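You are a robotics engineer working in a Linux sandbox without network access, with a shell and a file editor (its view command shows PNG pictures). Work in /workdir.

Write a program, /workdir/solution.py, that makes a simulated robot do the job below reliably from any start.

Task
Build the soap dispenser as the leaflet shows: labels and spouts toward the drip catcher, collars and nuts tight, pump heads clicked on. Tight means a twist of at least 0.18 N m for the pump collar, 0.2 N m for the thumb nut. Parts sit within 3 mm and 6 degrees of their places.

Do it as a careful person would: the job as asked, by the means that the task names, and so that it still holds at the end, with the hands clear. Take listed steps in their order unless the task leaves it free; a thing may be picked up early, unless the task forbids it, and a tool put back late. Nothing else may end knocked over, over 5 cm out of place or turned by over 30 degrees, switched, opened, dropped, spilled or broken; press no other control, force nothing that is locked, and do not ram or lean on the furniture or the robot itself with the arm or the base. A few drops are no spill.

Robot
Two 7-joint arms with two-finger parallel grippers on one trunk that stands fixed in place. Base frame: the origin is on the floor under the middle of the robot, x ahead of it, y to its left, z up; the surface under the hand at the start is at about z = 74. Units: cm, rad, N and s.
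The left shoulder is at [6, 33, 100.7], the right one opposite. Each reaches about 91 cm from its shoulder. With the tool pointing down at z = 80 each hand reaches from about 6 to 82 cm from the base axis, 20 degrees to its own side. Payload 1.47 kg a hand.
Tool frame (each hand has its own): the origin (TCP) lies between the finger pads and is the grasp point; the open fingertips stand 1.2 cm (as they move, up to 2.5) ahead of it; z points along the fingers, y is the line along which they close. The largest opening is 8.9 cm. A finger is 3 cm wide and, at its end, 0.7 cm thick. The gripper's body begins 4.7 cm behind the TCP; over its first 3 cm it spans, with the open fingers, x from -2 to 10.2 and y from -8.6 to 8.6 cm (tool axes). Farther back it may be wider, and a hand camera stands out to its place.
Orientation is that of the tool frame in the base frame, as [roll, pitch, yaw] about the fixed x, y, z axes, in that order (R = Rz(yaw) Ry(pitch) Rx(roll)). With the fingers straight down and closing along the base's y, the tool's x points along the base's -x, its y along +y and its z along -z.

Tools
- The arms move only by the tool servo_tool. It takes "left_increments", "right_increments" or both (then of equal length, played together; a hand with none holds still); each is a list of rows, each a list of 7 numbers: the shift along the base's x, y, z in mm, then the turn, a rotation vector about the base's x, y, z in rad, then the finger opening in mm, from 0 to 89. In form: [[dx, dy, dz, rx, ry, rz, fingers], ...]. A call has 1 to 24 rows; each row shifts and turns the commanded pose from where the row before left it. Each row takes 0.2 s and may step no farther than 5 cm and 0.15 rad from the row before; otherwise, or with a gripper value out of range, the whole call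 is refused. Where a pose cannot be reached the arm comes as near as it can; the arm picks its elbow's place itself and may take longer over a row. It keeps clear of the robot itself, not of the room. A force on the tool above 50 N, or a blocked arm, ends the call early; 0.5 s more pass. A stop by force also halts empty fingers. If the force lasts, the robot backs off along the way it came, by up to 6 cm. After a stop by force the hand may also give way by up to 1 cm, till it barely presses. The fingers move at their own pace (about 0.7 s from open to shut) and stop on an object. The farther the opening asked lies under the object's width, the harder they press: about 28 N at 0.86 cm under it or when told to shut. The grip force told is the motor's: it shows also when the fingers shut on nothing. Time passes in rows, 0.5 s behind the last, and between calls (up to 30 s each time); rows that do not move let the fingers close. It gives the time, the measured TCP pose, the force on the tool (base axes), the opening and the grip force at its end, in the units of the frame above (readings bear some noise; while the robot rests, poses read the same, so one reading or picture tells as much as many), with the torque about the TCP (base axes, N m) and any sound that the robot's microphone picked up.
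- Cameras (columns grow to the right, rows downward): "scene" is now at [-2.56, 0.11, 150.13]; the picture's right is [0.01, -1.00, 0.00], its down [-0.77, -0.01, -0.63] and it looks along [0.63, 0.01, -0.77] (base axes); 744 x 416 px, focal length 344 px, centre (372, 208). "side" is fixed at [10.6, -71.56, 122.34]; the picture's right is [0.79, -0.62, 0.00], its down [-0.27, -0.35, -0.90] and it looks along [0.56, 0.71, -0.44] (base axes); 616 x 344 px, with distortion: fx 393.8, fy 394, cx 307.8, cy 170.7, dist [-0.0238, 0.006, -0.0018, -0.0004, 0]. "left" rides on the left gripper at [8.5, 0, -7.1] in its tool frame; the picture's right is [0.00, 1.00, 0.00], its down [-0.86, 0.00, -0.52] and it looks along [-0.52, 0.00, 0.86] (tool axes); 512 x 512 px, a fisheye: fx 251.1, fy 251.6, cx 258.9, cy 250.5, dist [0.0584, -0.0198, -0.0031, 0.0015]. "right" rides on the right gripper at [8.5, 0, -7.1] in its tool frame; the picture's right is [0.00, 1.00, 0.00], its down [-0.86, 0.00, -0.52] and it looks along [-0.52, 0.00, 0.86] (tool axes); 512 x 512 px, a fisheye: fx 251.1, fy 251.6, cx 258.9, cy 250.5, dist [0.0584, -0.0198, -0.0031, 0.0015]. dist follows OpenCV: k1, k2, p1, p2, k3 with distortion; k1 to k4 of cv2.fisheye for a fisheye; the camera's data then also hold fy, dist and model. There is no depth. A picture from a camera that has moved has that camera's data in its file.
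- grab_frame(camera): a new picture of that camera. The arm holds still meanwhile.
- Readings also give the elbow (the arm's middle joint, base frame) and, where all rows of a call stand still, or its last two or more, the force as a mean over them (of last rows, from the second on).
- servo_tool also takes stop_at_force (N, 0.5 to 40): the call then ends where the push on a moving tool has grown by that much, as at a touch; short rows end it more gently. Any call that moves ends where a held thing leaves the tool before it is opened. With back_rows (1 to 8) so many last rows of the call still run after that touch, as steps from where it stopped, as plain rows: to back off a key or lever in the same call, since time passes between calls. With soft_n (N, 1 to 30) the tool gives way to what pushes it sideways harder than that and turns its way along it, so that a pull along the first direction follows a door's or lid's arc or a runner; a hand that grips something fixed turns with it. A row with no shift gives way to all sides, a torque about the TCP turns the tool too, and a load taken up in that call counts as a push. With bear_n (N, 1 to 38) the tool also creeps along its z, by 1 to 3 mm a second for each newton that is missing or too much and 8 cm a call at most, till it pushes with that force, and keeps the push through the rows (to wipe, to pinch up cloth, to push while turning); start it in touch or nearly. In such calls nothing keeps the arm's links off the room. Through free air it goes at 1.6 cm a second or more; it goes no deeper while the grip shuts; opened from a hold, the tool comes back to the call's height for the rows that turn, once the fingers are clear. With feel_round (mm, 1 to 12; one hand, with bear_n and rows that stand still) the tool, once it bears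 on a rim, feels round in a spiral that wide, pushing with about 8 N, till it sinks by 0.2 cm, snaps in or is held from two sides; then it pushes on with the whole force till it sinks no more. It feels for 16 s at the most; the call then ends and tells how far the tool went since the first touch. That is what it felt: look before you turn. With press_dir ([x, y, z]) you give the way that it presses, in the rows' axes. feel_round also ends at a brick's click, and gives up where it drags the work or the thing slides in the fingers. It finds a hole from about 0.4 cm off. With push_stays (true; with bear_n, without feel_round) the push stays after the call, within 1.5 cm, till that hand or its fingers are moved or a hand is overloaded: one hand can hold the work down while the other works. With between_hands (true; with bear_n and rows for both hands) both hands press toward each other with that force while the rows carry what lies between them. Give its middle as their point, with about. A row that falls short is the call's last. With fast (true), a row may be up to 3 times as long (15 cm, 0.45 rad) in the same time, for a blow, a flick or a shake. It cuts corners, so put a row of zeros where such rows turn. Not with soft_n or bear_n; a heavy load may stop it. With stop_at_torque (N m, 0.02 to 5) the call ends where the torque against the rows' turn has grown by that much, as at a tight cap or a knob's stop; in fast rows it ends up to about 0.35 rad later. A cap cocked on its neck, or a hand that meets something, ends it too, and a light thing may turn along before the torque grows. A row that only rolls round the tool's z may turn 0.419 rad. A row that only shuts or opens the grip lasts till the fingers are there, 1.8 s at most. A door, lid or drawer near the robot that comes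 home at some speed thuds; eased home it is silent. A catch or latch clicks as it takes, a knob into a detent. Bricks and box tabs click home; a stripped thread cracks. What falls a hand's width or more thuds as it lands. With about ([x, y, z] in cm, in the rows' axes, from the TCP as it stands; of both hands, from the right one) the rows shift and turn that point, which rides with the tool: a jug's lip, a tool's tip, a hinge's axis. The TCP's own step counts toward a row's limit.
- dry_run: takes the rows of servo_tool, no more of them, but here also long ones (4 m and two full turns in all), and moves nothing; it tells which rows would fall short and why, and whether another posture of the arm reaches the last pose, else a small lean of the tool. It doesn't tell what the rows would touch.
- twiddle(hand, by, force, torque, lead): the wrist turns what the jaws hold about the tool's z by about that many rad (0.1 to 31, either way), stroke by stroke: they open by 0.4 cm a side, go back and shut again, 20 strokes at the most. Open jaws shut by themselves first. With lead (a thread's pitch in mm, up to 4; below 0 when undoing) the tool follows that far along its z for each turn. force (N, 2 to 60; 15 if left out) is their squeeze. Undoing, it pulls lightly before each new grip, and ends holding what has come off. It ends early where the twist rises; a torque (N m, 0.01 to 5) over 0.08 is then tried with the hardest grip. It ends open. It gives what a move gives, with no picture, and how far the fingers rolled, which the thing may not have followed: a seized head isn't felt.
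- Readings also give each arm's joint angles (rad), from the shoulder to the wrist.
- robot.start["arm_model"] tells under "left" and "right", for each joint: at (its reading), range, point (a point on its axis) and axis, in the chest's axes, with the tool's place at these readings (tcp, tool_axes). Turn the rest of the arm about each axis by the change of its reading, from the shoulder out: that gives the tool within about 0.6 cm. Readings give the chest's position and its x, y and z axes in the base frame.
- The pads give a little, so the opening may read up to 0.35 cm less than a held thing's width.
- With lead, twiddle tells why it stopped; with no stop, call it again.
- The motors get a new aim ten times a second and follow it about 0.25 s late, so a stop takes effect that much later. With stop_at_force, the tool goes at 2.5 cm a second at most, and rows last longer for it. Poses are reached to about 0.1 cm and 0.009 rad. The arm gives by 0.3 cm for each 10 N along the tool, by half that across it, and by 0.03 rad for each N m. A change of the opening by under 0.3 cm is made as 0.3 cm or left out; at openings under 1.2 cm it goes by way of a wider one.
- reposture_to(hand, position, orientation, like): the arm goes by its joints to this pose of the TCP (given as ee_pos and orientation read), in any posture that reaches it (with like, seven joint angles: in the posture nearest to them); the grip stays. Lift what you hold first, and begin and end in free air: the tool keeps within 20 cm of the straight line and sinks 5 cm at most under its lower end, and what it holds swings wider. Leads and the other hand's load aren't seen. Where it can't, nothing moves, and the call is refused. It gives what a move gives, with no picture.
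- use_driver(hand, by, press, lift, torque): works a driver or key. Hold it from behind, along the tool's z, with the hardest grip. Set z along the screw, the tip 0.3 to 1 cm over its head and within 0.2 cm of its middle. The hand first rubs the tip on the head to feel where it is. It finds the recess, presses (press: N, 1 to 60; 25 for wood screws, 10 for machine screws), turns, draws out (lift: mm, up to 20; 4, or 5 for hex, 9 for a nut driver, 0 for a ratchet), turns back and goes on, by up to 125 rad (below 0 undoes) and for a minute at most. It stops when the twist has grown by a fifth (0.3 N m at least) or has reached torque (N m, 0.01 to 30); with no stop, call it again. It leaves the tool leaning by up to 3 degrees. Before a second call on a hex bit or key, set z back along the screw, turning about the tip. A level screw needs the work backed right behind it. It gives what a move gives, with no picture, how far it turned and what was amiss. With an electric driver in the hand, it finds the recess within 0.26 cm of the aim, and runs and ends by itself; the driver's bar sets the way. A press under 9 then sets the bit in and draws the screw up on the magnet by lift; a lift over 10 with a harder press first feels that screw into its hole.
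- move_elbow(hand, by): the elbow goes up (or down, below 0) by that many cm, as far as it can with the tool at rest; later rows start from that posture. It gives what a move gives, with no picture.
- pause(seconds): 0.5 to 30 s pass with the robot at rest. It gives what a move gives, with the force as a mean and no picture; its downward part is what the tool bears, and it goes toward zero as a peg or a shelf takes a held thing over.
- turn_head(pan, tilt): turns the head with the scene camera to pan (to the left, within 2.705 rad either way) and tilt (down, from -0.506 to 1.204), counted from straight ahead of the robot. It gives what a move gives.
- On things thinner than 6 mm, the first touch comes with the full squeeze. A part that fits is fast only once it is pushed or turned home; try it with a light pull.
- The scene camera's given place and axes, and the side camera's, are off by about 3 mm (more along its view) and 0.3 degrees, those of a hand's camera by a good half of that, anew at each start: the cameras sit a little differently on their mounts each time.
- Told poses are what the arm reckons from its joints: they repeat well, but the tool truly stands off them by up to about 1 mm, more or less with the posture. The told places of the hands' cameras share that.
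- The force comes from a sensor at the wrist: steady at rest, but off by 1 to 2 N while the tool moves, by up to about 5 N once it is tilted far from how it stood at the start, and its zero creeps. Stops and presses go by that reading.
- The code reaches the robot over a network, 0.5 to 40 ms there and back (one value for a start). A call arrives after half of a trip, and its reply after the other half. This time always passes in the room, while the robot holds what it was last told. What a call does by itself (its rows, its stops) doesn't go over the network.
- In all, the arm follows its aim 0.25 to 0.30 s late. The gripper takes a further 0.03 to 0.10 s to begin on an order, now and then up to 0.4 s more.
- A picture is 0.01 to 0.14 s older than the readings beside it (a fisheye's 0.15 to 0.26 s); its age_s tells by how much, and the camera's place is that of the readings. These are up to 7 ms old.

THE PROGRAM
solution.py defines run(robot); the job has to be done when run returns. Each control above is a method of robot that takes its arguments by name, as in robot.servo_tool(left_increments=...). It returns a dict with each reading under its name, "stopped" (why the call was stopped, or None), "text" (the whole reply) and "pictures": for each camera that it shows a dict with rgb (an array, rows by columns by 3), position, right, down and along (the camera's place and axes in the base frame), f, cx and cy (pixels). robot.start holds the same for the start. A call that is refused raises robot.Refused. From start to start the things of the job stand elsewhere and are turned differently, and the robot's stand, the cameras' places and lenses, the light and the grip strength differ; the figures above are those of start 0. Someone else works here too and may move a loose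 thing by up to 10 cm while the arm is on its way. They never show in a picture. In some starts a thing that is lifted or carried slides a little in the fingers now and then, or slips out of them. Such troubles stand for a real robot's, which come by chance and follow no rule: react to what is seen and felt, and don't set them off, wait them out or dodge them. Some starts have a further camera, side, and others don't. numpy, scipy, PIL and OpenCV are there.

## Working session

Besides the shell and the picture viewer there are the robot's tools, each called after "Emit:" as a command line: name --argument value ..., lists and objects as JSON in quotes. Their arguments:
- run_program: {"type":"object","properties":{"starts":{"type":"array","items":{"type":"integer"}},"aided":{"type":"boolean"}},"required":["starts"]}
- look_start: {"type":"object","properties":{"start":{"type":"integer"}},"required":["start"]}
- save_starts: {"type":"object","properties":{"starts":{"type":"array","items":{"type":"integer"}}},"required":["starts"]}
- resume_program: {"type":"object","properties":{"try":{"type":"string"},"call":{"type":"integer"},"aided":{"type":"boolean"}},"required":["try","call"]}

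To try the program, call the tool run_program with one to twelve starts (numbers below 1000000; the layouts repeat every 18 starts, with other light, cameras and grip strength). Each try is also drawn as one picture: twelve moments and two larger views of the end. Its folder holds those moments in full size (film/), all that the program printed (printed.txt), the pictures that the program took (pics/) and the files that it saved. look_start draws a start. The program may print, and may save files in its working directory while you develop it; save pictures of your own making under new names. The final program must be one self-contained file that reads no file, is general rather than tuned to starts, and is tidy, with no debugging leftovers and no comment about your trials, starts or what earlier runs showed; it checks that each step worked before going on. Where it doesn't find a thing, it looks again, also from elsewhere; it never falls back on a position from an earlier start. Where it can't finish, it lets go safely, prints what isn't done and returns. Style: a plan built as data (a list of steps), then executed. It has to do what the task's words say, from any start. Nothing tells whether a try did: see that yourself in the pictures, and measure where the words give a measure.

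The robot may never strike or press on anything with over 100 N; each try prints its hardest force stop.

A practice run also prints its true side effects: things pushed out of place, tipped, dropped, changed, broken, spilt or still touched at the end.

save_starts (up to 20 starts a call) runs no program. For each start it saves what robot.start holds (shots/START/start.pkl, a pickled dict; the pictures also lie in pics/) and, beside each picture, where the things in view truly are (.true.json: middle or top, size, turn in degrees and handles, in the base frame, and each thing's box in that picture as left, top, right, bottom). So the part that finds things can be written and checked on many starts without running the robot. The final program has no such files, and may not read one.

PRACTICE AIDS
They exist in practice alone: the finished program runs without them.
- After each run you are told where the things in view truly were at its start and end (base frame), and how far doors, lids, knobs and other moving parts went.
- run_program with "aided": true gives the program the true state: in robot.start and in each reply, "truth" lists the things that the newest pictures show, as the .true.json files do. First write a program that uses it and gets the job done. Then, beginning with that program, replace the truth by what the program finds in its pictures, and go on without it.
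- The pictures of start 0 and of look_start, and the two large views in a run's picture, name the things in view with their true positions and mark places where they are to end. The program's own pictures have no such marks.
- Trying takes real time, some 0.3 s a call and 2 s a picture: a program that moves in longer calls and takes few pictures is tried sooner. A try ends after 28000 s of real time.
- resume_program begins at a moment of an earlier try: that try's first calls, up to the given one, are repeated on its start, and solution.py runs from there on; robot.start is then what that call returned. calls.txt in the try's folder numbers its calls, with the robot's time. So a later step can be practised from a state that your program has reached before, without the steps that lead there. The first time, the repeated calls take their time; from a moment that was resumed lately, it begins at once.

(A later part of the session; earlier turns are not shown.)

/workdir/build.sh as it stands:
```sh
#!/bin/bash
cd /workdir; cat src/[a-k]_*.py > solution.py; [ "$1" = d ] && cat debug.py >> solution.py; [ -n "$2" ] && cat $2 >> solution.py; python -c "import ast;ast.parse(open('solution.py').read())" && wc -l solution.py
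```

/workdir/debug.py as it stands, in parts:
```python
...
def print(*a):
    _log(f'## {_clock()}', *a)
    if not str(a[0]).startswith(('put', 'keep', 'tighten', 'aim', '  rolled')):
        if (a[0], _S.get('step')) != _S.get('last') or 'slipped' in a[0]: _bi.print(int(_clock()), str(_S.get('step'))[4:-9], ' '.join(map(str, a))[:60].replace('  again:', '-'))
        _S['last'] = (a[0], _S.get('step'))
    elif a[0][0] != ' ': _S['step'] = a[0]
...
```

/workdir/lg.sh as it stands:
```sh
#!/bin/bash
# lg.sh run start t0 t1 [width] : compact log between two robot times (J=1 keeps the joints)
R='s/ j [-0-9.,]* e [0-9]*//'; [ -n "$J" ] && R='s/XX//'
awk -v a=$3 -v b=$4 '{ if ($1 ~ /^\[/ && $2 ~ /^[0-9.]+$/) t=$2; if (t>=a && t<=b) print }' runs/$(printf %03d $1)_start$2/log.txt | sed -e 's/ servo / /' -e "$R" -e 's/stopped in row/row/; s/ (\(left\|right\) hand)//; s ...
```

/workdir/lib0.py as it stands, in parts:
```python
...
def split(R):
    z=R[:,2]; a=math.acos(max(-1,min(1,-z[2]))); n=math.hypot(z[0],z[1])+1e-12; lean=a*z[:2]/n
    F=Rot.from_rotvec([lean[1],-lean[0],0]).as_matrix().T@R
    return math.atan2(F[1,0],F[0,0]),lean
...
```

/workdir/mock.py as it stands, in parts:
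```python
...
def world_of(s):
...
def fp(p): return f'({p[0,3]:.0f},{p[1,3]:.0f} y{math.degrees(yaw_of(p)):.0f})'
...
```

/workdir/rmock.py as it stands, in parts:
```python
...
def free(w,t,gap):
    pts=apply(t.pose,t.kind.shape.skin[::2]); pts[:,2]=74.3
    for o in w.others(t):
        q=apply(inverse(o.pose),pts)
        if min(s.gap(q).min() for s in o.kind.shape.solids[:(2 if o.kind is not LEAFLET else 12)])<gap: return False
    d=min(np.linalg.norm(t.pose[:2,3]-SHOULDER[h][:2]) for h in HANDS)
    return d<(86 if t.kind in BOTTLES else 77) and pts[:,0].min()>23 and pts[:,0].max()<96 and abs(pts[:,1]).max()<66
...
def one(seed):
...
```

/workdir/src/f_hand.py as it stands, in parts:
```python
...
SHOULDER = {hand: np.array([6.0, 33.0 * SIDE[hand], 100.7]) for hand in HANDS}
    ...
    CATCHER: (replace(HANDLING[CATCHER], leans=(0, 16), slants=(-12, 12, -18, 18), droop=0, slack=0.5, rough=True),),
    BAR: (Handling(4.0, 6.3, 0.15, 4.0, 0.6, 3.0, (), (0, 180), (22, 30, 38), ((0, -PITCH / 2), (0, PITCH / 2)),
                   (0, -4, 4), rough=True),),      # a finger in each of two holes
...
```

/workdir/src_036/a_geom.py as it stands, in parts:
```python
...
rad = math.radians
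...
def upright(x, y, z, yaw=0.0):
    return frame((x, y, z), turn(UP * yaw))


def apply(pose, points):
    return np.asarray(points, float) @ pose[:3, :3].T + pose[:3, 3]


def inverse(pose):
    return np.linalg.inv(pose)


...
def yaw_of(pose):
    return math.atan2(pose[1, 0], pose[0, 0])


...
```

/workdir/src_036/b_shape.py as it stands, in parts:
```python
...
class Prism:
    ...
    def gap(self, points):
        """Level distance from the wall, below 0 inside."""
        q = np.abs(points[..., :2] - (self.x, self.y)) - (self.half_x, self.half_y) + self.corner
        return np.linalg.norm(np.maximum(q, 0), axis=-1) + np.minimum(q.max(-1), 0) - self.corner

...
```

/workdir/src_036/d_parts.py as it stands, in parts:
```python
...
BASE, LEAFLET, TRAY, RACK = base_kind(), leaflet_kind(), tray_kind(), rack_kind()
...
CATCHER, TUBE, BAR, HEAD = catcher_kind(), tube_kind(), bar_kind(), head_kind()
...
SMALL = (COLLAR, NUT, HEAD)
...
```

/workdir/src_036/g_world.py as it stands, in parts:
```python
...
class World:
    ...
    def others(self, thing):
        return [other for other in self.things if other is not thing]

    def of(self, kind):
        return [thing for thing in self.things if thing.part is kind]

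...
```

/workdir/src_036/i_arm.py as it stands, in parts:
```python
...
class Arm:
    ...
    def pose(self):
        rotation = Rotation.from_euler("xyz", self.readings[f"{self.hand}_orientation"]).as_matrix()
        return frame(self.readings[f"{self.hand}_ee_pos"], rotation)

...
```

```bash
cd /workdir; ./lg.sh 36 16 75 130 150 | grep -v "look v" | head -40
```

```text
75.7 l n24  p 55.92,-1.55,92.9 a 48.3,0,-0.2 F -0.2,-0.4,0 w 8.88
76.5 l n1  p 55.92,-1.55,92.9 a 48.3,0,-0.2 F -0.2,-0.4,0.1 w 8.88
   calibrate (64.88,4.99,74.00 y0.1 t0.0) ('left', array([ 0.07, -0.09, -0.23]), array([0.91, 1.89, 2.33])) ('right', array([-0.08,  0.17, -0.07]), ar
   discover tray True 4.1s (54.22,-30.60,74.00 y179.5 t0.0)
   discover shampoo True 1.1s (73.88,43.49,74.00 y81.7 t0.0)
   discover conditioner True 1.2s (44.24,7.66,74.00 y7.7 t0.0)
   discover body wash True 1.2s (37.03,17.42,74.00 y50.4 t0.0)
   discover lock bar True 3.5s (78.09,21.97,74.00 y175.2 t0.0)
   discover drip catcher True 2.2s (56.18,50.05,74.00 y103.1 t0.0)
   discover pump tube True 2.4s (74.19,-21.86,74.60 y0.0 t0.0) (75.85,-27.15,74.60 y0.0 t0.0) (77.32,-32.45,74.60 y0.0 t0.0)
   discover thumb nut True 0.3s (51.18,-39.94,74.40 y0.0 t0.0) (59.30,-40.09,74.40 y0.0 t0.0)
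   discover thumb nut True 0.0s (51.18,-39.94,74.40 y0.0 t0.0) (59.30,-40.09,74.40 y0.0 t0.0)
   discover pump head True 1.7s (53.35,-27.88,74.40 y-0.2 t0.0) (53.51,-21.68,74.40 y-2.3 t0.0) (53.31,-34.31,74.40 y-1.2 t0.0)
   discover pump head True 0.0s (53.35,-27.88,74.40 y-0.2 t0.0) (53.51,-21.68,74.40 y-2.3 t0.0) (53.31,-34.31,74.40 y-1.2 t0.0)
   discover pump collar True 0.4s (60.56,-21.66,74.40 y0.0 t0.0) (60.51,-28.10,74.40 y0.0 t0.0) (60.30,-34.41,74.40 y0.0 t0.0)
   discover pump collar True 0.0s (60.56,-21.66,74.40 y0.0 t0.0) (60.51,-28.10,74.40 y0.0 t0.0) (60.30,-34.41,74.40 y0.0 t0.0)
   label shampoo True (73.88,43.49,74.00 y-8.3 t0.0) TRUE [74.1, 43.5] z[74.0, 85.0] y-8.0 t0
   label conditioner True (44.24,7.66,74.00 y7.7 t0.0) TRUE [44.4, 7.7] z[74.0, 85.0] y8.0 t0
   label body wash False (37.03,17.42,74.00 y50.4 t0.0) TRUE [37.2, 17.5] z[74.0, 85.0] y-40.0 t0
## 76.5 put the lock bar in place
101.0 l n20  p 78.23,25.38,83.87 a -4.9,21.9,0.3 F -0.8,-1.9,0.1 w 6.28
   pin lock bar True m0.88 s0.97 (78.21,21.85,74.00 y175.1 t0.0) TRUE [78.3, 21.9] z[74.0, 74.9] y-5.0 t0
102.6 l n5  p 78.36,25.31,82.89 a -4.9,21.9,0.3 F -0.2,-1.6,0.1 w 6.28
108.0 l n24 stop=6 p 78.35,25.31,77.06 a -4.9,21.9,0.3 F -0.5,-1.6,0.1 w 6.28
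109.0 l n2 stop=6 p 78.38,25.33,76.97 a -4.9,22,0.3 F -0.6,-1.8,0.2 w 6.28
   lower over 0.04 goal [78.33 25.35 76.93]
110.3 l n3  p 78.37,25.35,76.99 a -4.9,22,0.3 F -0.1,-2.1,0 w 3.48
112.7 l n9  p 78.33,25.34,83.95 a -4.8,22.1,-0 F -0.8,-1.6,-2 w 3.48
118.2 l n24  p 53.52,36.06,80.97 a -89.8,22.2,0.5 F -0.5,-0.2,-1.7 w 3.48
119.4 l n3  p 53.52,36.08,81.01 a -89.8,22.2,0.5 F -0.5,0,-1.7 w 3.48
   sinking BAR -0.11
   held lock bar  (50.03,35.92,78.01 y90.2 t0.3) TRUE [50.0, 35.9] z[78.0, 79.0] y-90.0 t0
121.8 l n8  p 53.53,33.18,80.98 a -90.2,21.9,0.5 F -0.4,-0.2,-1.6 w 3.48
127.0 l n24 stop=5 p 53.55,33.2,77.01 a -90.2,21.9,0.4 F -0.5,-0.4,-1.7 w 3.48 row 24: TOUCH
   lower over 0.02 goal [53.5  33.14 76.99]
128.4 l n3  p 53.47,33.2,76.98 a -90.2,21.9,0.5 F -0.5,-0.4,0.5 w 6.32
```

```bash
cd /workdir; sed -i 's/BAR: (Handling(4.0, 6.3, 0.15, 4.0/BAR: (Handling(3.5, 6.3, 0.15, 4.0/' src/f_hand.py; cat > lay.py <<'E'
import sys; sys.argv=['x']
from mock import *
for s in range(18):
    w=world_of(s); g=lambda k:w.of(k)[0].pose
    print(s,*[fp(g(k)) for k in (BASE,TRAY,RACK)],'rel',fp(inverse(g(TRAY))@g(RACK)),*[fp(g(k)) for k in (*BOTTLES,BAR,CATCHER)])
E
python lay.py
```

```text
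0 (70,-0 y0) (52,-31 y2) (73,-34 y146) rel (21,-4 y144) (80,10 y114) (71,23 y139) (48,-1 y94) (59,32 y0) (44,22 y27)
1 (65,-10 y0) (48,-43 y154) (73,-39 y172) rel (-21,-14 y18) (69,18 y3) (47,16 y132) (64,32 y74) (77,-3 y-14) (35,-4 y-146)
2 (65,0 y-0) (50,-31 y169) (70,-27 y166) rel (-19,-8 y-3) (78,28 y72) (75,4 y158) (42,26 y32) (58,30 y31) (44,4 y11)
3 (65,5 y-0) (52,-25 y178) (69,-21 y-174) rel (-17,-4 y9) (82,29 y119) (67,26 y-118) (75,2 y-44) (58,38 y3) (36,18 y172)
4 (65,-5 y-0) (53,-40 y164) (74,-38 y174) rel (-20,-8 y9) (90,16 y141) (30,17 y168) (75,-16 y111) (50,41 y149) (37,2 y-163)
5 (65,10 y0) (52,-23 y3) (75,-14 y168) rel (24,8 y165) (77,22 y-41) (85,35 y-110) (36,44 y-60) (63,42 y-17) (47,29 y-164)
6 (65,-10 y0) (49,-44 y29) (73,-37 y157) rel (24,-6 y128) (90,11 y124) (72,20 y-144) (49,24 y46) (49,-5 y3) (36,0 y22)
7 (70,-5 y-0) (56,-39 y4) (81,-24 y176) rel (26,14 y173) (75,31 y173) (72,18 y62) (47,8 y19) (64,26 y2) (40,24 y98)
8 (65,10 y-0) (56,-21 y177) (76,-17 y168) rel (-20,-4 y-9) (74,40 y-127) (75,16 y119) (77,4 y170) (60,51 y-13) (41,10 y-7)
9 (70,0 y0) (56,-33 y176) (74,-25 y173) rel (-17,-10 y-3) (74,23 y79) (79,37 y133) (52,41 y92) (62,36 y-2) (44,11 y-76)
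10 (65,5 y-0) (52,-28 y17) (74,-24 y166) rel (22,-4 y149) (84,47 y-131) (38,25 y-100) (79,36 y-44) (64,40 y-4) (52,39 y1)
11 (65,10 y-0) (56,-26 y9) (75,-22 y-165) rel (19,1 y-174) (76,24 y-54) (84,38 y150) (48,8 y-116) (65,58 y-97) (53,41 y130)
12 (70,-0 y0) (49,-28 y179) (77,-32 y145) rel (-28,4 y-35) (77,41 y-46) (75,29 y-152) (79,-3 y-9) (63,39 y-172) (50,2 y-169)
13 (65,5 y0) (56,-31 y170) (78,-19 y176) rel (-20,-15 y6) (46,36 y122) (77,36 y5) (72,26 y-10) (64,36 y-2) (45,23 y-90)
14 (65,0 y-0) (49,-33 y15) (69,-34 y164) rel (19,-6 y148) (85,28 y-163) (82,36 y-173) (48,-8 y163) (44,38 y108) (36,21 y-91)
15 (65,-0 y-0) (56,-31 y8) (73,-31 y178) rel (17,-2 y170) (78,12 y121) (78,-6 y-146) (73,23 y-36) (48,21 y-13) (75,41 y-132)
16 (65,5 y0) (54,-31 y180) (76,-27 y-165) rel (-22,-4 y16) (74,44 y-8) (44,8 y8) (37,18 y-40) (78,22 y-5) (56,50 y-77)
17 (70,0 y0) (49,-30 y5) (67,-36 y178) rel (18,-7 y173) (53,41 y-122) (79,12 y144) (87,26 y-35) (66,31 y18) (46,8 y-172)
```

```bash
cd /workdir; cat > fmock.py <<'E'
import sys; A=sys.argv[1:]
import rmock
from rmock import *
rmock.FULL=True
def make(seed):
    r=np.random.default_rng(seed+5000); w=world_of(seed%18); base=w.of(BASE)[0]; leaf=w.of(LEAFLET)[0]
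    new=upright(r.choice([65,70]),r.choice([-10,-5,0,5,10]),74); leaf.pose=new@inverse(base.pose)@leaf.pose; base.pose=new; y0=new[1,3]
    big=[t for t in w.things if t.kind in BOTTLES+(BAR,CATCHER)]
    for t in big: t.pose=upright(500,500,74)
    tray,rack=w.of(TRAY)[0],w.of(RACK)[0]
    gt=[t for t in w.things if t.kind in SMALL]; gr=w.of(TUBE)
    rt=[inverse(tray.pose)@t.pose for t in gt]; rr=[inverse(rack.pose)@t.pose for t in gr]
    for t in gt+gr+[rack]: t.pose=upright(600,600,74)
    flip=math.pi*(math.cos(yaw_of(tray.pose))<0)
    def ok(t):
        pts=apply(t.pose,t.kind.shape.skin); pts[:,2]=74.3
        return all(o.kind.shape.solids[0].gap(apply(inverse(o.pose),pts)).min()>2 for o in w.others(t))
    for k in range(999):
        tray.pose=upright(r.uniform(47,58),y0+r.uniform(-37,-27),74,flip+r.uniform(-.55,.55))
        rack.pose=upright(r.uniform(66,82),y0+r.uniform(-37,-18),74,rad(r.uniform(143,198)))
        if ok(tray) and ok(rack) and np.linalg.norm(rack.pose[:2,3]-SHOULDER['right'][:2])<77: break
    for t,p in zip(gt,rt): t.pose=tray.pose@p
    for t,p in zip(gr,rr): t.pose=rack.pose@p
    for t in big[::-1]:
        for k in range(3000):
            t.pose=upright(r.uniform(30,90),y0+r.uniform(-14,46),74,r.uniform(-3.14,3.14))
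            if free(w,t,2.2): break
    return w
rmock.make=make
if __name__=='__main__':
    if A[0]=='v':
        for a in A[1:]: print(a,*one(int(a))[2:])
    else:
        R=Pool(2).map(one,range(int(A[0]),int(A[1])),1)
        for seed,ok,txt,t in R:
            L=txt.strip().split('\n'); n=txt.count('ASIDE')
            if not ok or n>3 or 'again' in txt or 'REACH' in txt: print(seed,ok,n,'asides',txt.count('again'),'again',txt.count('REACH'),'reach',f'{t:.0f}s',L[0][:18],L[-1][:110])
        print(sum(r[1] for r in R),'of',len(R))
E
time timeout 570 python fmock.py 0 140 2>&1 | tail -30 | cut -c1-200
```

```text
140 of 140
real	5m55.451s
user	11m41.232s
sys	0m1.480s
```

```bash
cd /workdir; ./build.sh d; rm -rf src_036; cp -r src src_037; df -h /workdir | tail -1
```

```text
2263 solution.py
/dev/vda        252G   12G   70G  15% /
```

Emit:
run_program --starts '[115,116,118,124,125,126,127,128,129,130,131,133]' --aided true

```text
start 115: the program ran to its end; ended at 1317 s after 380 calls; force stops 0; side effects: none; picture: runs/037_start115/film.png
truly, at the start (base frame, cm): shampoo bottle middle [75.3, 30.8, 79.5], turned 83.0 degrees; pump tube middle [81.4, -18.0, 81.3], turned 86.0 degrees; conditioner bottle middle [72.2, 18.2, 79.5], turned -28.0 degrees; pump tube middle [81.0, -23.5, 81.3], turned 86.0 degrees; body wash bottle middle [47.1, 7.8, 79.5], turned -71.0 degrees; pump tube middle [80.7, -29.0, 81.3], turned 86.0 degrees; lock bar middle [64.0, 26.1, 74.4], turned -88.0 degrees; drip catcher middle [39.8, 24.1, 74.8], turned 8.0 degrees; pump collar middle [61.2, -29.7, 75.2], turned 94.0 degrees; pump head middle [52.2, -30.3, 75.4], turned -86.0 degrees; pump collar middle [61.6, -36.1, 75.2], turned 94.0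 degrees; pump head middle [52.7, -36.7, 75.4], turned -86.0 degrees; pump collar middle [62.1, -42.5, 75.2], turned 94.0 degrees; pump head middle [53.1, -43.1, 75.4], turned -86.0 degrees; thumb nut middle [61.4, -48.2, 75.1], turned 94.0 degrees; thumb nut middle [53.5, -48.8, 75.1], turned 94.0 degrees
truly, at the end (base frame, cm): shampoo bottle middle [70.0, 2.1, 80.7], turned -90.0 degrees; pump tube middle [70.0, -11.9, 83.4], turned 87.0 degrees; conditioner bottle middle [70.0, -4.9, 80.7], turned -89.0 degrees; pump tube middle [70.0, -5.0, 83.4], turned 101.0 degrees; body wash bottle middle [70.0, -12.0, 80.7], turned -90.0 degrees; pump tube middle [70.0, 2.1, 83.4], turned 102.0 degrees; lock bar middle [70.0, -5.0, 85.0], turned -90.0 degrees; drip catcher middle [63.8, -4.9, 76.0], turned -90.0 degrees; pump collar middle [70.0, -12.0, 85.9], turned 105.0 degrees; pump head middle [68.0, -11.9, 90.0], turned -90.0 degrees; pump collar middle [70.0, 2.1, 85.9], turned 107.0 degrees; pump head middle [68.0, 2.1, 90.0], turned -90.0 degrees; pump collar middle [70.0, -4.9, 85.9], turned 122.0 degrees; pump head middle [68.0, -4.9, 90.1], turned -92.0 degrees; thumb nut middle [70.0, -17.4, 86.1], turned 52.0 degrees; thumb nut middle [70.0, 7.6, 86.1], turned 35.0 degrees
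266 the body wash bottle see that the drip catcher is still seated
1316 the spout of the body  The dispenser is built.
cpu 38

start 116: the program ran to its end; ended at 1427 s after 424 calls; force stops 0; side effects: none; picture: runs/037_start116/film.png
truly, at the start (base frame, cm): shampoo bottle middle [74.4, 40.3, 79.5], turned 143.0 degrees; pump tube middle [76.7, -12.0, 81.3], turned 78.0 degrees; conditioner bottle middle [75.4, 15.9, 79.5], turned 29.0 degrees; pump tube middle [75.5, -17.4, 81.3], turned 78.0 degrees; body wash bottle middle [76.7, 4.5, 79.5], turned 80.0 degrees; pump tube middle [74.4, -22.8, 81.3], turned 78.0 degrees; lock bar middle [60.0, 50.9, 74.4], turned -103.0 degrees; drip catcher middle [41.1, 9.8, 74.8], turned -97.0 degrees; pump collar middle [62.0, -11.8, 75.2], turned 87.0 degrees; pump head middle [53.0, -11.3, 75.4], turned -93.0 degrees; pump collar middle [61.6, -18.2, 75.2], turned 87.0 degrees; pump head middle [52.6, -17.7, 75.4], turned -93.0 degrees; pump collar middle [61.3, -24.6, 75.2], turned 87.0 degrees; pump head middle [52.3, -24.1, 75.4], turned -93.0 degrees; thumb nut middle [59.9, -30.2, 75.1], turned 87.0 degrees; thumb nut middle [51.9, -29.8, 75.1], turned 87.0 degrees
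truly, at the end (base frame, cm): shampoo bottle middle [65.0, 17.0, 80.7], turned -90.0 degrees; pump tube middle [65.0, 3.1, 83.4], turned 94.0 degrees; conditioner bottle middle [65.0, 10.1, 80.7], turned -90.0 degrees; pump tube middle [65.0, 10.0, 83.4], turned 94.0 degrees; body wash bottle middle [64.9, 3.0, 80.7], turned -90.0 degrees; pump tube middle [65.1, 17.1, 83.4], turned 107.0 degrees; lock bar middle [65.0, 10.1, 85.0], turned -90.0 degrees; drip catcher middle [58.9, 9.9, 76.0], turned -91.0 degrees; pump collar middle [64.9, 3.0, 85.9], turned 101.0 degrees; pump head middle [62.9, 3.1, 90.0], turned -89.0 degrees; pump collar middle [65.0, 17.0, 85.9], turned 76.0 degrees; pump head middle [63.1, 17.1, 90.0], turned -90.0 degrees; pump collar middle [65.0, 10.1, 85.9], turned 83.0 degrees; pump head middle [63.0, 10.0, 90.0], turned -90.0 degrees; thumb nut middle [65.0, 22.5, 86.1], turned 31.0 degrees; thumb nut middle [64.9, -2.5, 86.1], turned 44.0 degrees
327 the body wash bottle see that the drip catcher is still seated
1427 the spout of the body  The dispenser is built.
cpu 44

start 118: the program ran to its end; ended at 1344 s after 392 calls; force stops 0; side effects: none; picture: runs/037_start118/film.png
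truly, at the start (base frame, cm): shampoo bottle middle [83.8, 47.2, 79.5], turned 139.0 degrees; pump tube middle [75.1, -19.0, 81.3], turned 76.0 degrees; conditioner bottle middle [38.5, 24.7, 79.5], turned 170.0 degrees; pump tube middle [73.8, -24.4, 81.3], turned 76.0 degrees; body wash bottle middle [78.8, 36.5, 79.5], turned -134.0 degrees; pump tube middle [72.5, -29.7, 81.3], turned 76.0 degrees; lock bar middle [64.5, 39.6, 74.4], turned -94.0 degrees; drip catcher middle [51.9, 38.6, 74.8], turned -89.0 degrees; pump collar middle [54.6, -17.2, 75.2], turned 107.0 degrees; pump head middle [46.0, -19.9, 75.4], turned -73.0 degrees; pump collar middle [56.5, -23.3, 75.2], turned 107.0 degrees; pump head middle [47.9, -26.0, 75.4], turned -73.0 degrees; pump collar middle [58.4, -29.4, 75.2], turned 107.0 degrees; pump head middle [49.8, -32.1, 75.4], turned -73.0 degrees; thumb nut middle [59.2, -35.2, 75.1], turned 107.0 degrees; thumb nut middle [51.5, -37.6, 75.1], turned 107.0 degrees
truly, at the end (base frame, cm): shampoo bottle middle [65.0, 12.0, 80.7], turned -89.0 degrees; pump tube middle [65.0, -2.0, 83.4], turned 92.0 degrees; conditioner bottle middle [65.0, 5.0, 80.7], turned -89.0 degrees; pump tube middle [65.1, 5.1, 83.4], turned 92.0 degrees; body wash bottle middle [65.0, -2.0, 80.7], turned -89.0 degrees; pump tube middle [65.0, 12.0, 83.4], turned 124.0 degrees; lock bar middle [64.9, 5.1, 85.0], turned -90.0 degrees; drip catcher middle [59.0, 5.0, 76.0], turned -90.0 degrees; pump collar middle [65.0, -2.0, 85.9], turned 103.0 degrees; pump head middle [63.0, -2.0, 90.0], turned -90.0 degrees; pump collar middle [65.0, 12.0, 85.9], turned 121.0 degrees; pump head middle [63.1, 5.1, 90.0], turned -91.0 degrees; pump collar middle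 [65.0, 5.0, 85.9], turned 121.0 degrees; pump head middle [63.0, 12.0, 90.0], turned -90.0 degrees; thumb nut middle [65.0, 17.5, 86.1], turned 29.0 degrees; thumb nut middle [65.0, -7.5, 86.1], turned 49.0 degrees
285 the body wash bottle see that the drip catcher is still seated
1344 the spout of the body  The dispenser is built.
cpu 39

start 124: the program ran to its end; ended at 1355 s after 397 calls; force stops 0; side effects: none; picture: runs/037_start124/film.png
truly, at the start (base frame, cm): shampoo bottle middle [74.1, 43.5, 79.5], turned -98.0 degrees; pump tube middle [74.5, -21.8, 81.3], turned 105.0 degrees; conditioner bottle middle [44.4, 7.7, 79.5], turned -82.0 degrees; pump tube middle [75.9, -27.1, 81.3], turned 105.0 degrees; body wash bottle middle [37.2, 17.5, 79.5], turned -130.0 degrees; pump tube middle [77.4, -32.4, 81.3], turned 105.0 degrees; lock bar middle [78.3, 21.9, 74.4], turned -95.0 degrees; drip catcher middle [56.3, 50.1, 74.8], turned -167.0 degrees; pump collar middle [60.6, -21.6, 75.2], turned 89.0 degrees; pump head middle [51.6, -21.5, 75.4], turned -91.0 degrees; pump collar middle [60.5, -28.0, 75.2], turned 89.0 degrees; pump head middle [51.5, -27.9, 75.4], turned -91.0 degrees; pump collar middle [60.5, -34.4, 75.2], turned 89.0 degrees; pump head middle [51.5, -34.3, 75.4], turned -91.0 degrees; thumb nut middle [59.4, -40.1, 75.1], turned 89.0 degrees; thumb nut middle [51.4, -40.0, 75.1], turned 89.0 degrees
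truly, at the end (base frame, cm): shampoo bottle middle [65.0, 12.1, 80.7], turned -89.0 degrees; pump tube middle [65.0, 12.0, 83.4], turned 153.0 degrees; conditioner bottle middle [65.0, 5.1, 80.7], turned -90.0 degrees; pump tube middle [64.9, 5.1, 83.4], turned 137.0 degrees; body wash bottle middle [65.0, -2.0, 80.7], turned -89.0 degrees; pump tube middle [65.0, -1.9, 83.4], turned 136.0 degrees; lock bar middle [64.9, 5.1, 85.0], turned 90.0 degrees; drip catcher middle [58.9, 5.2, 76.0], turned 90.0 degrees; pump collar middle [65.0, -2.0, 85.9], turned 43.0 degrees; pump head middle [63.0, -1.9, 90.0], turned -90.0 degrees; pump collar middle [65.0, 12.1, 85.9], turned 124.0 degrees; pump head middle [63.0, 12.0, 90.0], turned -91.0 degrees; pump collar middle [65.0, 5.1, 85.9], turned 94.0 degrees; pump head middle [63.0, 5.2, 90.0], turned -91.0 degrees; thumb nut middle [65.0, 17.5, 86.1], turned 24.0 degrees; thumb nut middle [65.0, -7.5, 86.1], turned 44.0 degrees
258 the body wash bottle see that the drip catcher is still seated
1355 the spout of the body  The dispenser is built.
cpu 40

start 125: the program ran to its end; ended at 1363 s after 392 calls; force stops 0; side effects: none; picture: runs/037_start125/film.png
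truly, at the start (base frame, cm): shampoo bottle middle [53.1, 40.6, 79.5], turned 148.0 degrees; pump tube middle [67.6, -30.1, 81.3], turned 88.0 degrees; conditioner bottle middle [78.9, 11.7, 79.5], turned 54.0 degrees; pump tube middle [67.5, -35.6, 81.3], turned 88.0 degrees; body wash bottle middle [87.0, 25.6, 79.5], turned -125.0 degrees; pump tube middle [67.3, -41.1, 81.3], turned 88.0 degrees; lock bar middle [65.6, 31.0, 74.4], turned -72.0 degrees; drip catcher middle [46.0, 7.5, 74.8], turned 98.0 degrees; pump collar middle [53.9, -20.6, 75.2], turned 95.0 degrees; pump head middle [44.9, -21.4, 75.4], turned -85.0 degrees; pump collar middle [54.5, -26.9, 75.2], turned 95.0 degrees; pump head middle [45.5, -27.7, 75.4], turned -85.0 degrees; pump collar middle [55.0, -33.3, 75.2], turned 95.0 degrees; pump head middle [46.1, -34.1, 75.4], turned -85.0 degrees; thumb nut middle [54.6, -39.1, 75.1], turned 95.0 degrees; thumb nut middle [46.6, -39.8, 75.1], turned 95.0 degrees
truly, at the end (base frame, cm): shampoo bottle middle [70.0, 7.0, 80.7], turned -89.0 degrees; pump tube middle [70.0, -6.9, 83.4], turned 104.0 degrees; conditioner bottle middle [70.0, 0.1, 80.7], turned -89.0 degrees; pump tube middle [70.0, 7.0, 83.4], turned 119.0 degrees; body wash bottle middle [70.0, -7.0, 80.7], turned -89.0 degrees; pump tube middle [70.0, 0.1, 83.4], turned 117.0 degrees; lock bar middle [70.0, 0.2, 85.0], turned -89.0 degrees; drip catcher middle [64.0, 0.0, 76.0], turned 90.0 degrees; pump collar middle [70.0, -7.0, 85.9], turned 116.0 degrees; pump head middle [68.0, 7.0, 90.0], turned -90.0 degrees; pump collar middle [70.0, 0.1, 85.9], turned 99.0 degrees; pump head middle [68.0, 0.1, 90.0], turned -90.0 degrees; pump collar middle [70.0, 7.0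, 85.9], turned 109.0 degrees; pump head middle [68.0, -6.9, 90.0], turned -91.0 degrees; thumb nut middle [69.9, 12.6, 86.1], turned 38.0 degrees; thumb nut middle [70.0, -12.4, 86.1], turned 56.0 degrees
270 the body wash bottle see that the drip catcher is still seated
1362 the spout of the body  The dispenser is built.
cpu 38

start 126: the program ran to its end; ended at 1353 s after 393 calls; force stops 0; side effects: none; picture: runs/037_start126/film.png
truly, at the start (base frame, cm): shampoo bottle middle [80.2, 10.4, 79.5], turned 24.0 degrees; pump tube middle [76.1, -29.1, 81.3], turned 56.0 degrees; conditioner bottle middle [71.3, 22.7, 79.5], turned 49.0 degrees; pump tube middle [73.0, -33.7, 81.3], turned 56.0 degrees; body wash bottle middle [47.8, -1.3, 79.5], turned 4.0 degrees; pump tube middle [69.9, -38.2, 81.3], turned 56.0 degrees; lock bar middle [59.1, 32.4, 74.4], turned -90.0 degrees; drip catcher middle [43.5, 22.2, 74.8], turned -63.0 degrees; pump collar middle [58.3, -21.5, 75.2], turned 92.0 degrees; pump head middle [49.3, -21.9, 75.4], turned -88.0 degrees; pump collar middle [58.6, -27.9, 75.2], turned 92.0 degrees; pump head middle [49.6, -28.3, 75.4], turned -88.0 degrees; pump collar middle [58.8, -34.3, 75.2], turned 92.0 degrees; pump head middle [49.8, -34.7, 75.4], turned -88.0 degrees; thumb nut middle [58.0, -40.0, 75.1], turned 92.0 degrees; thumb nut middle [50.0, -40.4, 75.1], turned 92.0 degrees
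truly, at the end (base frame, cm): shampoo bottle middle [70.0, 7.0, 80.7], turned -89.0 degrees; pump tube middle [70.0, 0.1, 83.4], turned 77.0 degrees; conditioner bottle middle [70.0, 0.1, 80.7], turned -90.0 degrees; pump tube middle [70.0, -7.1, 83.4], turned 84.0 degrees; body wash bottle middle [70.0, -7.0, 80.7], turned -90.0 degrees; pump tube middle [70.0, 7.0, 83.4], turned 89.0 degrees; lock bar middle [70.0, 0.0, 85.0], turned -90.0 degrees; drip catcher middle [63.9, 0.0, 76.0], turned -90.0 degrees; pump collar middle [70.0, -7.0, 85.9], turned 110.0 degrees; pump head middle [68.0, 7.0, 90.0], turned -90.0 degrees; pump collar middle [70.0, 7.0, 85.9], turned 105.0 degrees; pump head middle [68.0, 0.1, 90.0], turned -90.0 degrees; pump collar middle [70.0, 0.1, 85.9], turned 106.0 degrees; pump head middle [68.0, -7.1, 90.0], turned -90.0 degrees; thumb nut middle [70.0, 12.5, 86.1], turned 33.0 degrees; thumb nut middle [69.9, -12.5, 86.1], turned 48.0 degrees
257 the body wash bottle see that the drip catcher is still seated
754 the lock bar - the fingers met something on the way down
1352 the spout of the body  The dispenser is built.
cpu 39

start 127: the program ran to its end; ended at 1397 s after 439 calls; force stops 0; side effects: none; picture: runs/037_start127/film.png
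truly, at the start (base frame, cm): shampoo bottle middle [68.9, 18.2, 79.5], turned -87.0 degrees; pump tube middle [73.4, -34.0, 81.3], turned 82.0 degrees; conditioner bottle middle [47.1, 16.5, 79.5], turned 42.0 degrees; pump tube middle [72.6, -39.4, 81.3], turned 82.0 degrees; body wash bottle middle [63.9, 31.6, 79.5], turned -16.0 degrees; pump tube middle [71.9, -44.9, 81.3], turned 82.0 degrees; lock bar middle [77.2, -2.6, 74.4], turned -104.0 degrees; drip catcher middle [34.9, -3.7, 74.8], turned 124.0 degrees; pump collar middle [57.4, -37.8, 75.2], turned 64.0 degrees; pump head middle [49.3, -33.9, 75.4], turned -116.0 degrees; pump collar middle [54.7, -43.5, 75.2], turned 64.0 degrees; pump head middle [46.5, -39.6, 75.4], turned -116.0 degrees; pump collar middle [51.9, -49.3, 75.2], turned 64.0 degrees; pump head middle [43.8, -45.4, 75.4], turned -116.0 degrees; thumb nut middle [48.5, -54.0, 75.1], turned 64.0 degrees; thumb nut middle [41.3, -50.5, 75.1], turned 64.0 degrees
truly, at the end (base frame, cm): shampoo bottle middle [65.0, -2.9, 80.7], turned -89.0 degrees; pump tube middle [65.0, -2.9, 83.4], turned 111.0 degrees; conditioner bottle middle [65.0, -10.0, 80.7], turned -90.0 degrees; pump tube middle [65.0, -9.9, 83.4], turned 110.0 degrees; body wash bottle middle [64.9, -17.0, 80.7], turned -90.0 degrees; pump tube middle [64.9, -16.9, 83.4], turned 98.0 degrees; lock bar middle [65.0, -10.0, 85.0], turned -90.0 degrees; drip catcher middle [59.0, -10.0, 76.0], turned 90.0 degrees; pump collar middle [64.9, -17.0, 85.9], turned 107.0 degrees; pump head middle [62.9, -16.9, 90.0], turned -90.0 degrees; pump collar middle [65.0, -2.9, 85.9], turned 94.0 degrees; pump head middle [63.0, -9.9, 90.0], turned -91.0 degrees; pump collar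 middle [65.0, -10.0, 85.9], turned 83.0 degrees; pump head middle [63.0, -2.9, 90.0], turned -91.0 degrees; thumb nut middle [65.0, -22.5, 86.1], turned 34.0 degrees; thumb nut middle [65.0, 2.5, 86.1], turned 33.0 degrees
334 the body wash bottle - the body wash doesn't go down to its seat
395 the body wash bottle see that the drip catcher is still seated
1396 the spout of the body  The dispenser is built.
cpu 39

start 128: the program ran to its end; ended at 1421 s after 435 calls; force stops 0; side effects: none; picture: runs/037_start128/film.png
truly, at the start (base frame, cm): shampoo bottle middle [77.8, 27.5, 79.5], turned -18.0 degrees; pump tube middle [71.5, -21.3, 81.3], turned 76.0 degrees; conditioner bottle middle [75.0, 3.8, 79.5], turned 68.0 degrees; pump tube middle [70.2, -26.6, 81.3], turned 76.0 degrees; body wash bottle middle [41.7, 25.5, 79.5], turned -58.0 degrees; pump tube middle [68.9, -32.0, 81.3], turned 76.0 degrees; lock bar middle [58.2, 30.2, 74.4], turned -59.0 degrees; drip catcher middle [43.8, 3.5, 74.8], turned -79.0 degrees; pump collar middle [57.3, -23.4, 75.2], turned 79.0 degrees; pump head middle [48.5, -21.6, 75.4], turned -101.0 degrees; pump collar middle [56.1, -29.6, 75.2], turned 79.0 degrees; pump head middle [47.3, -27.9, 75.4], turned -101.0 degrees; pump collar middle [54.9, -35.9, 75.2], turned 79.0 degrees; pump head middle [46.0, -34.2, 75.4], turned -101.0 degrees; thumb nut middle [52.8, -41.3, 75.1], turned 79.0 degrees; thumb nut middle [45.0, -39.8, 75.1], turned 79.0 degrees
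truly, at the end (base frame, cm): shampoo bottle middle [65.0, 7.1, 80.7], turned -90.0 degrees; pump tube middle [65.0, -6.9, 83.4], turned 87.0 degrees; conditioner bottle middle [65.0, 0.0, 80.7], turned -89.0 degrees; pump tube middle [65.1, 0.0, 83.4], turned 94.0 degrees; body wash bottle middle [65.0, -7.0, 80.7], turned -90.0 degrees; pump tube middle [65.0, 7.1, 83.4], turned 108.0 degrees; lock bar middle [65.0, 0.0, 85.0], turned -90.0 degrees; drip catcher middle [59.0, 0.1, 76.0], turned -90.0 degrees; pump collar middle [65.0, -7.0, 85.9], turned 52.0 degrees; pump head middle [63.0, -6.9, 90.0], turned -90.0 degrees; pump collar middle [65.0, 7.1, 85.9], turned 94.0 degrees; pump head middle [63.0, 7.1, 90.1], turned -91.0 degrees; pump collar middle [65.0, 0.0, 85.9], turned 91.0 degrees; pump head middle [63.1, 0.0, 90.1], turned -90.0 degrees; thumb nut middle [65.0, -12.5, 86.1], turned 31.0 degrees; thumb nut middle [65.0, 12.5, 86.1], turned 35.0 degrees
240 the body wash bottle - it slipped out of the fingers
271 the body wash bottle - it slipped out of the fingers
327 the body wash bottle see that the drip catcher is still seated
1420 the spout of the body  The dispenser is built.
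cpu 45

start 129: the program ran to its end; ended at 1380 s after 402 calls; force stops 0; side effects: none; picture: runs/037_start129/film.png
truly, at the start (base frame, cm): shampoo bottle middle [81.7, 29.4, 79.5], turned 29.0 degrees; pump tube middle [68.6, -15.8, 81.3], turned 96.0 degrees; conditioner bottle middle [66.9, 26.4, 79.5], turned 152.0 degrees; pump tube middle [69.2, -21.2, 81.3], turned 96.0 degrees; body wash bottle middle [75.3, 1.7, 79.5], turned -134.0 degrees; pump tube middle [69.8, -26.7, 81.3], turned 96.0 degrees; lock bar middle [57.6, 38.2, 74.4], turned -87.0 degrees; drip catcher middle [36.4, 18.4, 74.8], turned 82.0 degrees; pump collar middle [58.3, -16.1, 75.2], turned 88.0 degrees; pump head middle [49.3, -15.8, 75.4], turned -92.0 degrees; pump collar middle [58.0, -22.5, 75.2], turned 88.0 degrees; pump head middle [49.0, -22.2, 75.4], turned -92.0 degrees; pump collar middle [57.8, -28.9, 75.2], turned 88.0 degrees; pump head middle [48.8, -28.6, 75.4], turned -92.0 degrees; thumb nut middle [56.6, -34.6, 75.1], turned 88.0 degrees; thumb nut middle [48.6, -34.3, 75.1], turned 88.0 degrees
truly, at the end (base frame, cm): shampoo bottle middle [65.0, 12.0, 80.7], turned -90.0 degrees; pump tube middle [65.0, 12.0, 83.4], turned 127.0 degrees; conditioner bottle middle [65.0, 5.1, 80.7], turned -90.0 degrees; pump tube middle [65.0, 5.1, 83.4], turned 111.0 degrees; body wash bottle middle [65.0, -2.0, 80.7], turned -90.0 degrees; pump tube middle [65.0, -2.0, 83.4], turned 111.0 degrees; lock bar middle [65.0, 5.1, 85.0], turned -90.0 degrees; drip catcher middle [58.9, 5.0, 76.0], turned 90.0 degrees; pump collar middle [65.0, -2.0, 85.9], turned 101.0 degrees; pump head middle [63.0, -2.0, 90.0], turned -90.0 degrees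; pump collar middle [65.0, 12.0, 85.9], turned 120.0 degrees; pump head middle [63.0, 12.0, 90.0], turned -90.0 degrees; pump collar middle [65.0, 5.1, 85.9], turned 92.0 degrees; pump head middle [63.0, 5.1, 90.0], turned -90.0 degrees; thumb nut middle [65.0, 17.5, 86.1], turned 28.0 degrees; thumb nut middle [65.0, -7.5, 86.1], turned 44.0 degrees
313 the body wash bottle see that the drip catcher is still seated
1380 the spout of the body  The dispenser is built.
cpu 40

start 130: the program ran to its end; ended at 1367 s after 400 calls; force stops 0; side effects: none; picture: runs/037_start130/film.png
truly, at the start (base frame, cm): shampoo bottle middle [89.5, 16.1, 79.5], turned 51.0 degrees; pump tube middle [74.4, -32.5, 81.3], turned 84.0 degrees; conditioner bottle middle [29.8, 17.1, 79.5], turned 78.0 degrees; pump tube middle [73.8, -37.9, 81.3], turned 84.0 degrees; body wash bottle middle [75.1, -15.7, 79.5], turned 21.0 degrees; pump tube middle [73.2, -43.4, 81.3], turned 84.0 degrees; lock bar middle [50.5, 40.8, 74.4], turned 59.0 degrees; drip catcher middle [36.9, 1.9, 74.8], turned 107.0 degrees; pump collar middle [61.0, -33.1, 75.2], turned 74.0 degrees; pump head middle [52.3, -30.7, 75.4], turned -106.0 degrees; pump collar middle [59.3, -39.3, 75.2], turned 74.0 degrees; pump head middle [50.6, -36.9, 75.4], turned -106.0 degrees; pump collar middle [57.5, -45.5, 75.2], turned 74.0 degrees; pump head middle [48.9, -43.1, 75.4], turned -106.0 degrees; thumb nut middle [55.1, -50.7, 75.1], turned 74.0 degrees; thumb nut middle [47.4, -48.5, 75.1], turned 74.0 degrees
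truly, at the end (base frame, cm): shampoo bottle middle [65.0, 2.0, 80.7], turned -90.0 degrees; pump tube middle [65.1, -5.0, 83.4], turned 112.0 degrees; conditioner bottle middle [65.0, -5.0, 80.7], turned -89.0 degrees; pump tube middle [65.0, 2.1, 83.4], turned 115.0 degrees; body wash bottle middle [65.0, -12.0, 80.7], turned -90.0 degrees; pump tube middle [65.0, -12.0, 83.4], turned 96.0 degrees; lock bar middle [65.1, -4.9, 85.0], turned -90.0 degrees; drip catcher middle [58.9, -5.0, 76.0], turned 90.0 degrees; pump collar middle [65.0, -12.0, 85.9], turned 109.0 degrees; pump head middle [63.0, -12.0, 90.0], turned -90.0 degrees; pump collar middle [65.0, 2.0, 85.9], turned 102.0 degrees; pump head middle [63.0, 2.1, 90.0], turned -90.0 degrees; pump collar middle [65.0, -5.0, 85.9], turned 88.0 degrees; pump head middle [63.0, -5.0, 90.0], turned -90.0 degrees; thumb nut middle [65.0, -17.5, 86.1], turned 46.0 degrees; thumb nut middle [65.0, 7.5, 86.1], turned 28.0 degrees
292 the body wash bottle see that the drip catcher is still seated
768 the lock bar - the fingers met something on the way down
1366 the spout of the body  The dispenser is built.
cpu 40

start 131: the program ran to its end; ended at 1827 s after 630 calls; force stops 0; side effects: none; picture: runs/037_start131/film.png
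truly, at the start (base frame, cm): shampoo bottle middle [77.0, 22.2, 79.5], turned -131.0 degrees; pump tube middle [76.0, -8.5, 81.3], turned 78.0 degrees; conditioner bottle middle [85.2, 34.7, 79.5], turned 160.0 degrees; pump tube middle [74.8, -13.9, 81.3], turned 78.0 degrees; body wash bottle middle [35.7, 43.8, 79.5], turned -150.0 degrees; pump tube middle [73.7, -19.3, 81.3], turned 78.0 degrees; lock bar middle [62.7, 42.1, 74.4], turned -107.0 degrees; drip catcher middle [47.2, 28.6, 74.8], turned 106.0 degrees; pump collar middle [57.4, -14.1, 75.2], turned 93.0 degrees; pump head middle [48.4, -14.5, 75.4], turned -87.0 degrees; pump collar middle [57.7, -20.4, 75.2], turned 93.0 degrees; pump head middle [48.7, -20.9, 75.4], turned -87.0 degrees; pump collar middle [58.0, -26.8, 75.2], turned 93.0 degrees; pump head middle [49.1, -27.3, 75.4], turned -87.0 degrees; thumb nut middle [57.3, -32.6, 75.1], turned 93.0 degrees; thumb nut middle [49.4, -33.0, 75.1], turned 93.0 degrees
truly, at the end (base frame, cm): shampoo bottle middle [65.0, 17.0, 80.7], turned -89.0 degrees; pump tube middle [65.0, 10.0, 83.4], turned 93.0 degrees; conditioner bottle middle [65.0, 10.0, 80.7], turned -89.0 degrees; pump tube middle [65.0, 3.1, 83.4], turned 94.0 degrees; body wash bottle middle [65.0, 3.0, 80.7], turned -89.0 degrees; pump tube middle [65.0, 17.1, 83.4], turned 108.0 degrees; lock bar middle [64.9, 10.1, 85.0], turned -90.0 degrees; drip catcher middle [59.0, 10.1, 76.0], turned 90.0 degrees; pump collar middle [65.0, 3.0, 85.9], turned 106.0 degrees; pump head middle [63.0, 10.0, 90.0], turned -90.0 degrees; pump collar middle [65.0, 17.0, 85.9], turned 59.0 degrees; pump head middle [63.0, 17.1, 90.0], turned -90.0 degrees; pump collar middle [65.0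, 10.0, 85.9], turned 100.0 degrees; pump head middle [63.0, 3.1, 90.0], turned -91.0 degrees; thumb nut middle [65.0, 22.5, 86.1], turned 22.0 degrees; thumb nut middle [65.0, -2.5, 86.1], turned 49.0 degrees
174 the shampoo bottle - it slipped out of the fingers
311 the shampoo bottle - the shampoo doesn't go down to its seat
347 the shampoo bottle - it slipped out of the fingers
401 the shampoo bottle - the shampoo doesn't go down to its seat
527 the shampoo bottle - it slipped out of the fingers
575 the shampoo bottle - it slipped out of the fingers
764 the body wash bottle see that the drip catcher is still seated
1827 the spout of the body  The dispenser is built.
cpu 65

start 133: the program ran to its end; ended at 1335 s after 384 calls; force stops 0; side effects: none; picture: runs/037_start133/film.png
truly, at the start (base frame, cm): shampoo bottle middle [75.3, 30.7, 79.5], turned 83.0 degrees; pump tube middle [81.4, -18.1, 81.3], turned 86.0 degrees; conditioner bottle middle [72.2, 18.1, 79.5], turned -28.0 degrees; pump tube middle [81.0, -23.5, 81.3], turned 86.0 degrees; body wash bottle middle [47.1, 7.8, 79.5], turned -71.0 degrees; pump tube middle [80.7, -29.0, 81.3], turned 86.0 degrees; lock bar middle [64.0, 26.1, 74.4], turned -88.0 degrees; drip catcher middle [39.8, 24.1, 74.8], turned 8.0 degrees; pump collar middle [61.2, -29.7, 75.2], turned 94.0 degrees; pump head middle [52.2, -30.3, 75.4], turned -86.0 degrees; pump collar middle [61.6, -36.1, 75.2], turned 94.0 degrees; pump head middle [52.6, -36.7, 75.4], turned -86.0 degrees; pump collar middle [62.0, -42.5, 75.2], turned 94.0 degrees; pump head middle [53.1, -43.1, 75.4], turned -86.0 degrees; thumb nut middle [61.4, -48.2, 75.1], turned 94.0 degrees; thumb nut middle [53.4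, -48.8, 75.1], turned 94.0 degrees
truly, at the end (base frame, cm): shampoo bottle middle [70.0, 2.0, 80.7], turned -90.0 degrees; pump tube middle [70.0, -12.0, 83.4], turned 85.0 degrees; conditioner bottle middle [70.0, -5.0, 80.7], turned -89.0 degrees; pump tube middle [70.1, -5.0, 83.4], turned 103.0 degrees; body wash bottle middle [70.0, -12.0, 80.7], turned -90.0 degrees; pump tube middle [70.1, 2.0, 83.4], turned 114.0 degrees; lock bar middle [70.0, -5.0, 85.0], turned -90.0 degrees; drip catcher middle [63.9, -5.0, 76.0], turned -90.0 degrees; pump collar middle [70.0, -12.0, 85.9], turned 109.0 degrees; pump head middle [68.0, -12.0, 90.0], turned -90.0 degrees; pump collar middle [70.0, 2.0, 85.9], turned 107.0 degrees; pump head middle [68.1, 2.0, 90.0], turned -91.0 degrees; pump collar middle [70.0, -5.0, 85.9], turned 115.0 degrees; pump head middle [68.1, -5.0, 90.0], turned -91.0 degrees; thumb nut middle [70.0, -17.5, 86.1], turned 34.0 degrees; thumb nut middle [70.0, 7.5, 86.1], turned 27.0 degrees
277 the body wash bottle see that the drip catcher is still seated
1334 the spout of the body  The dispenser is built.
cpu 39
```

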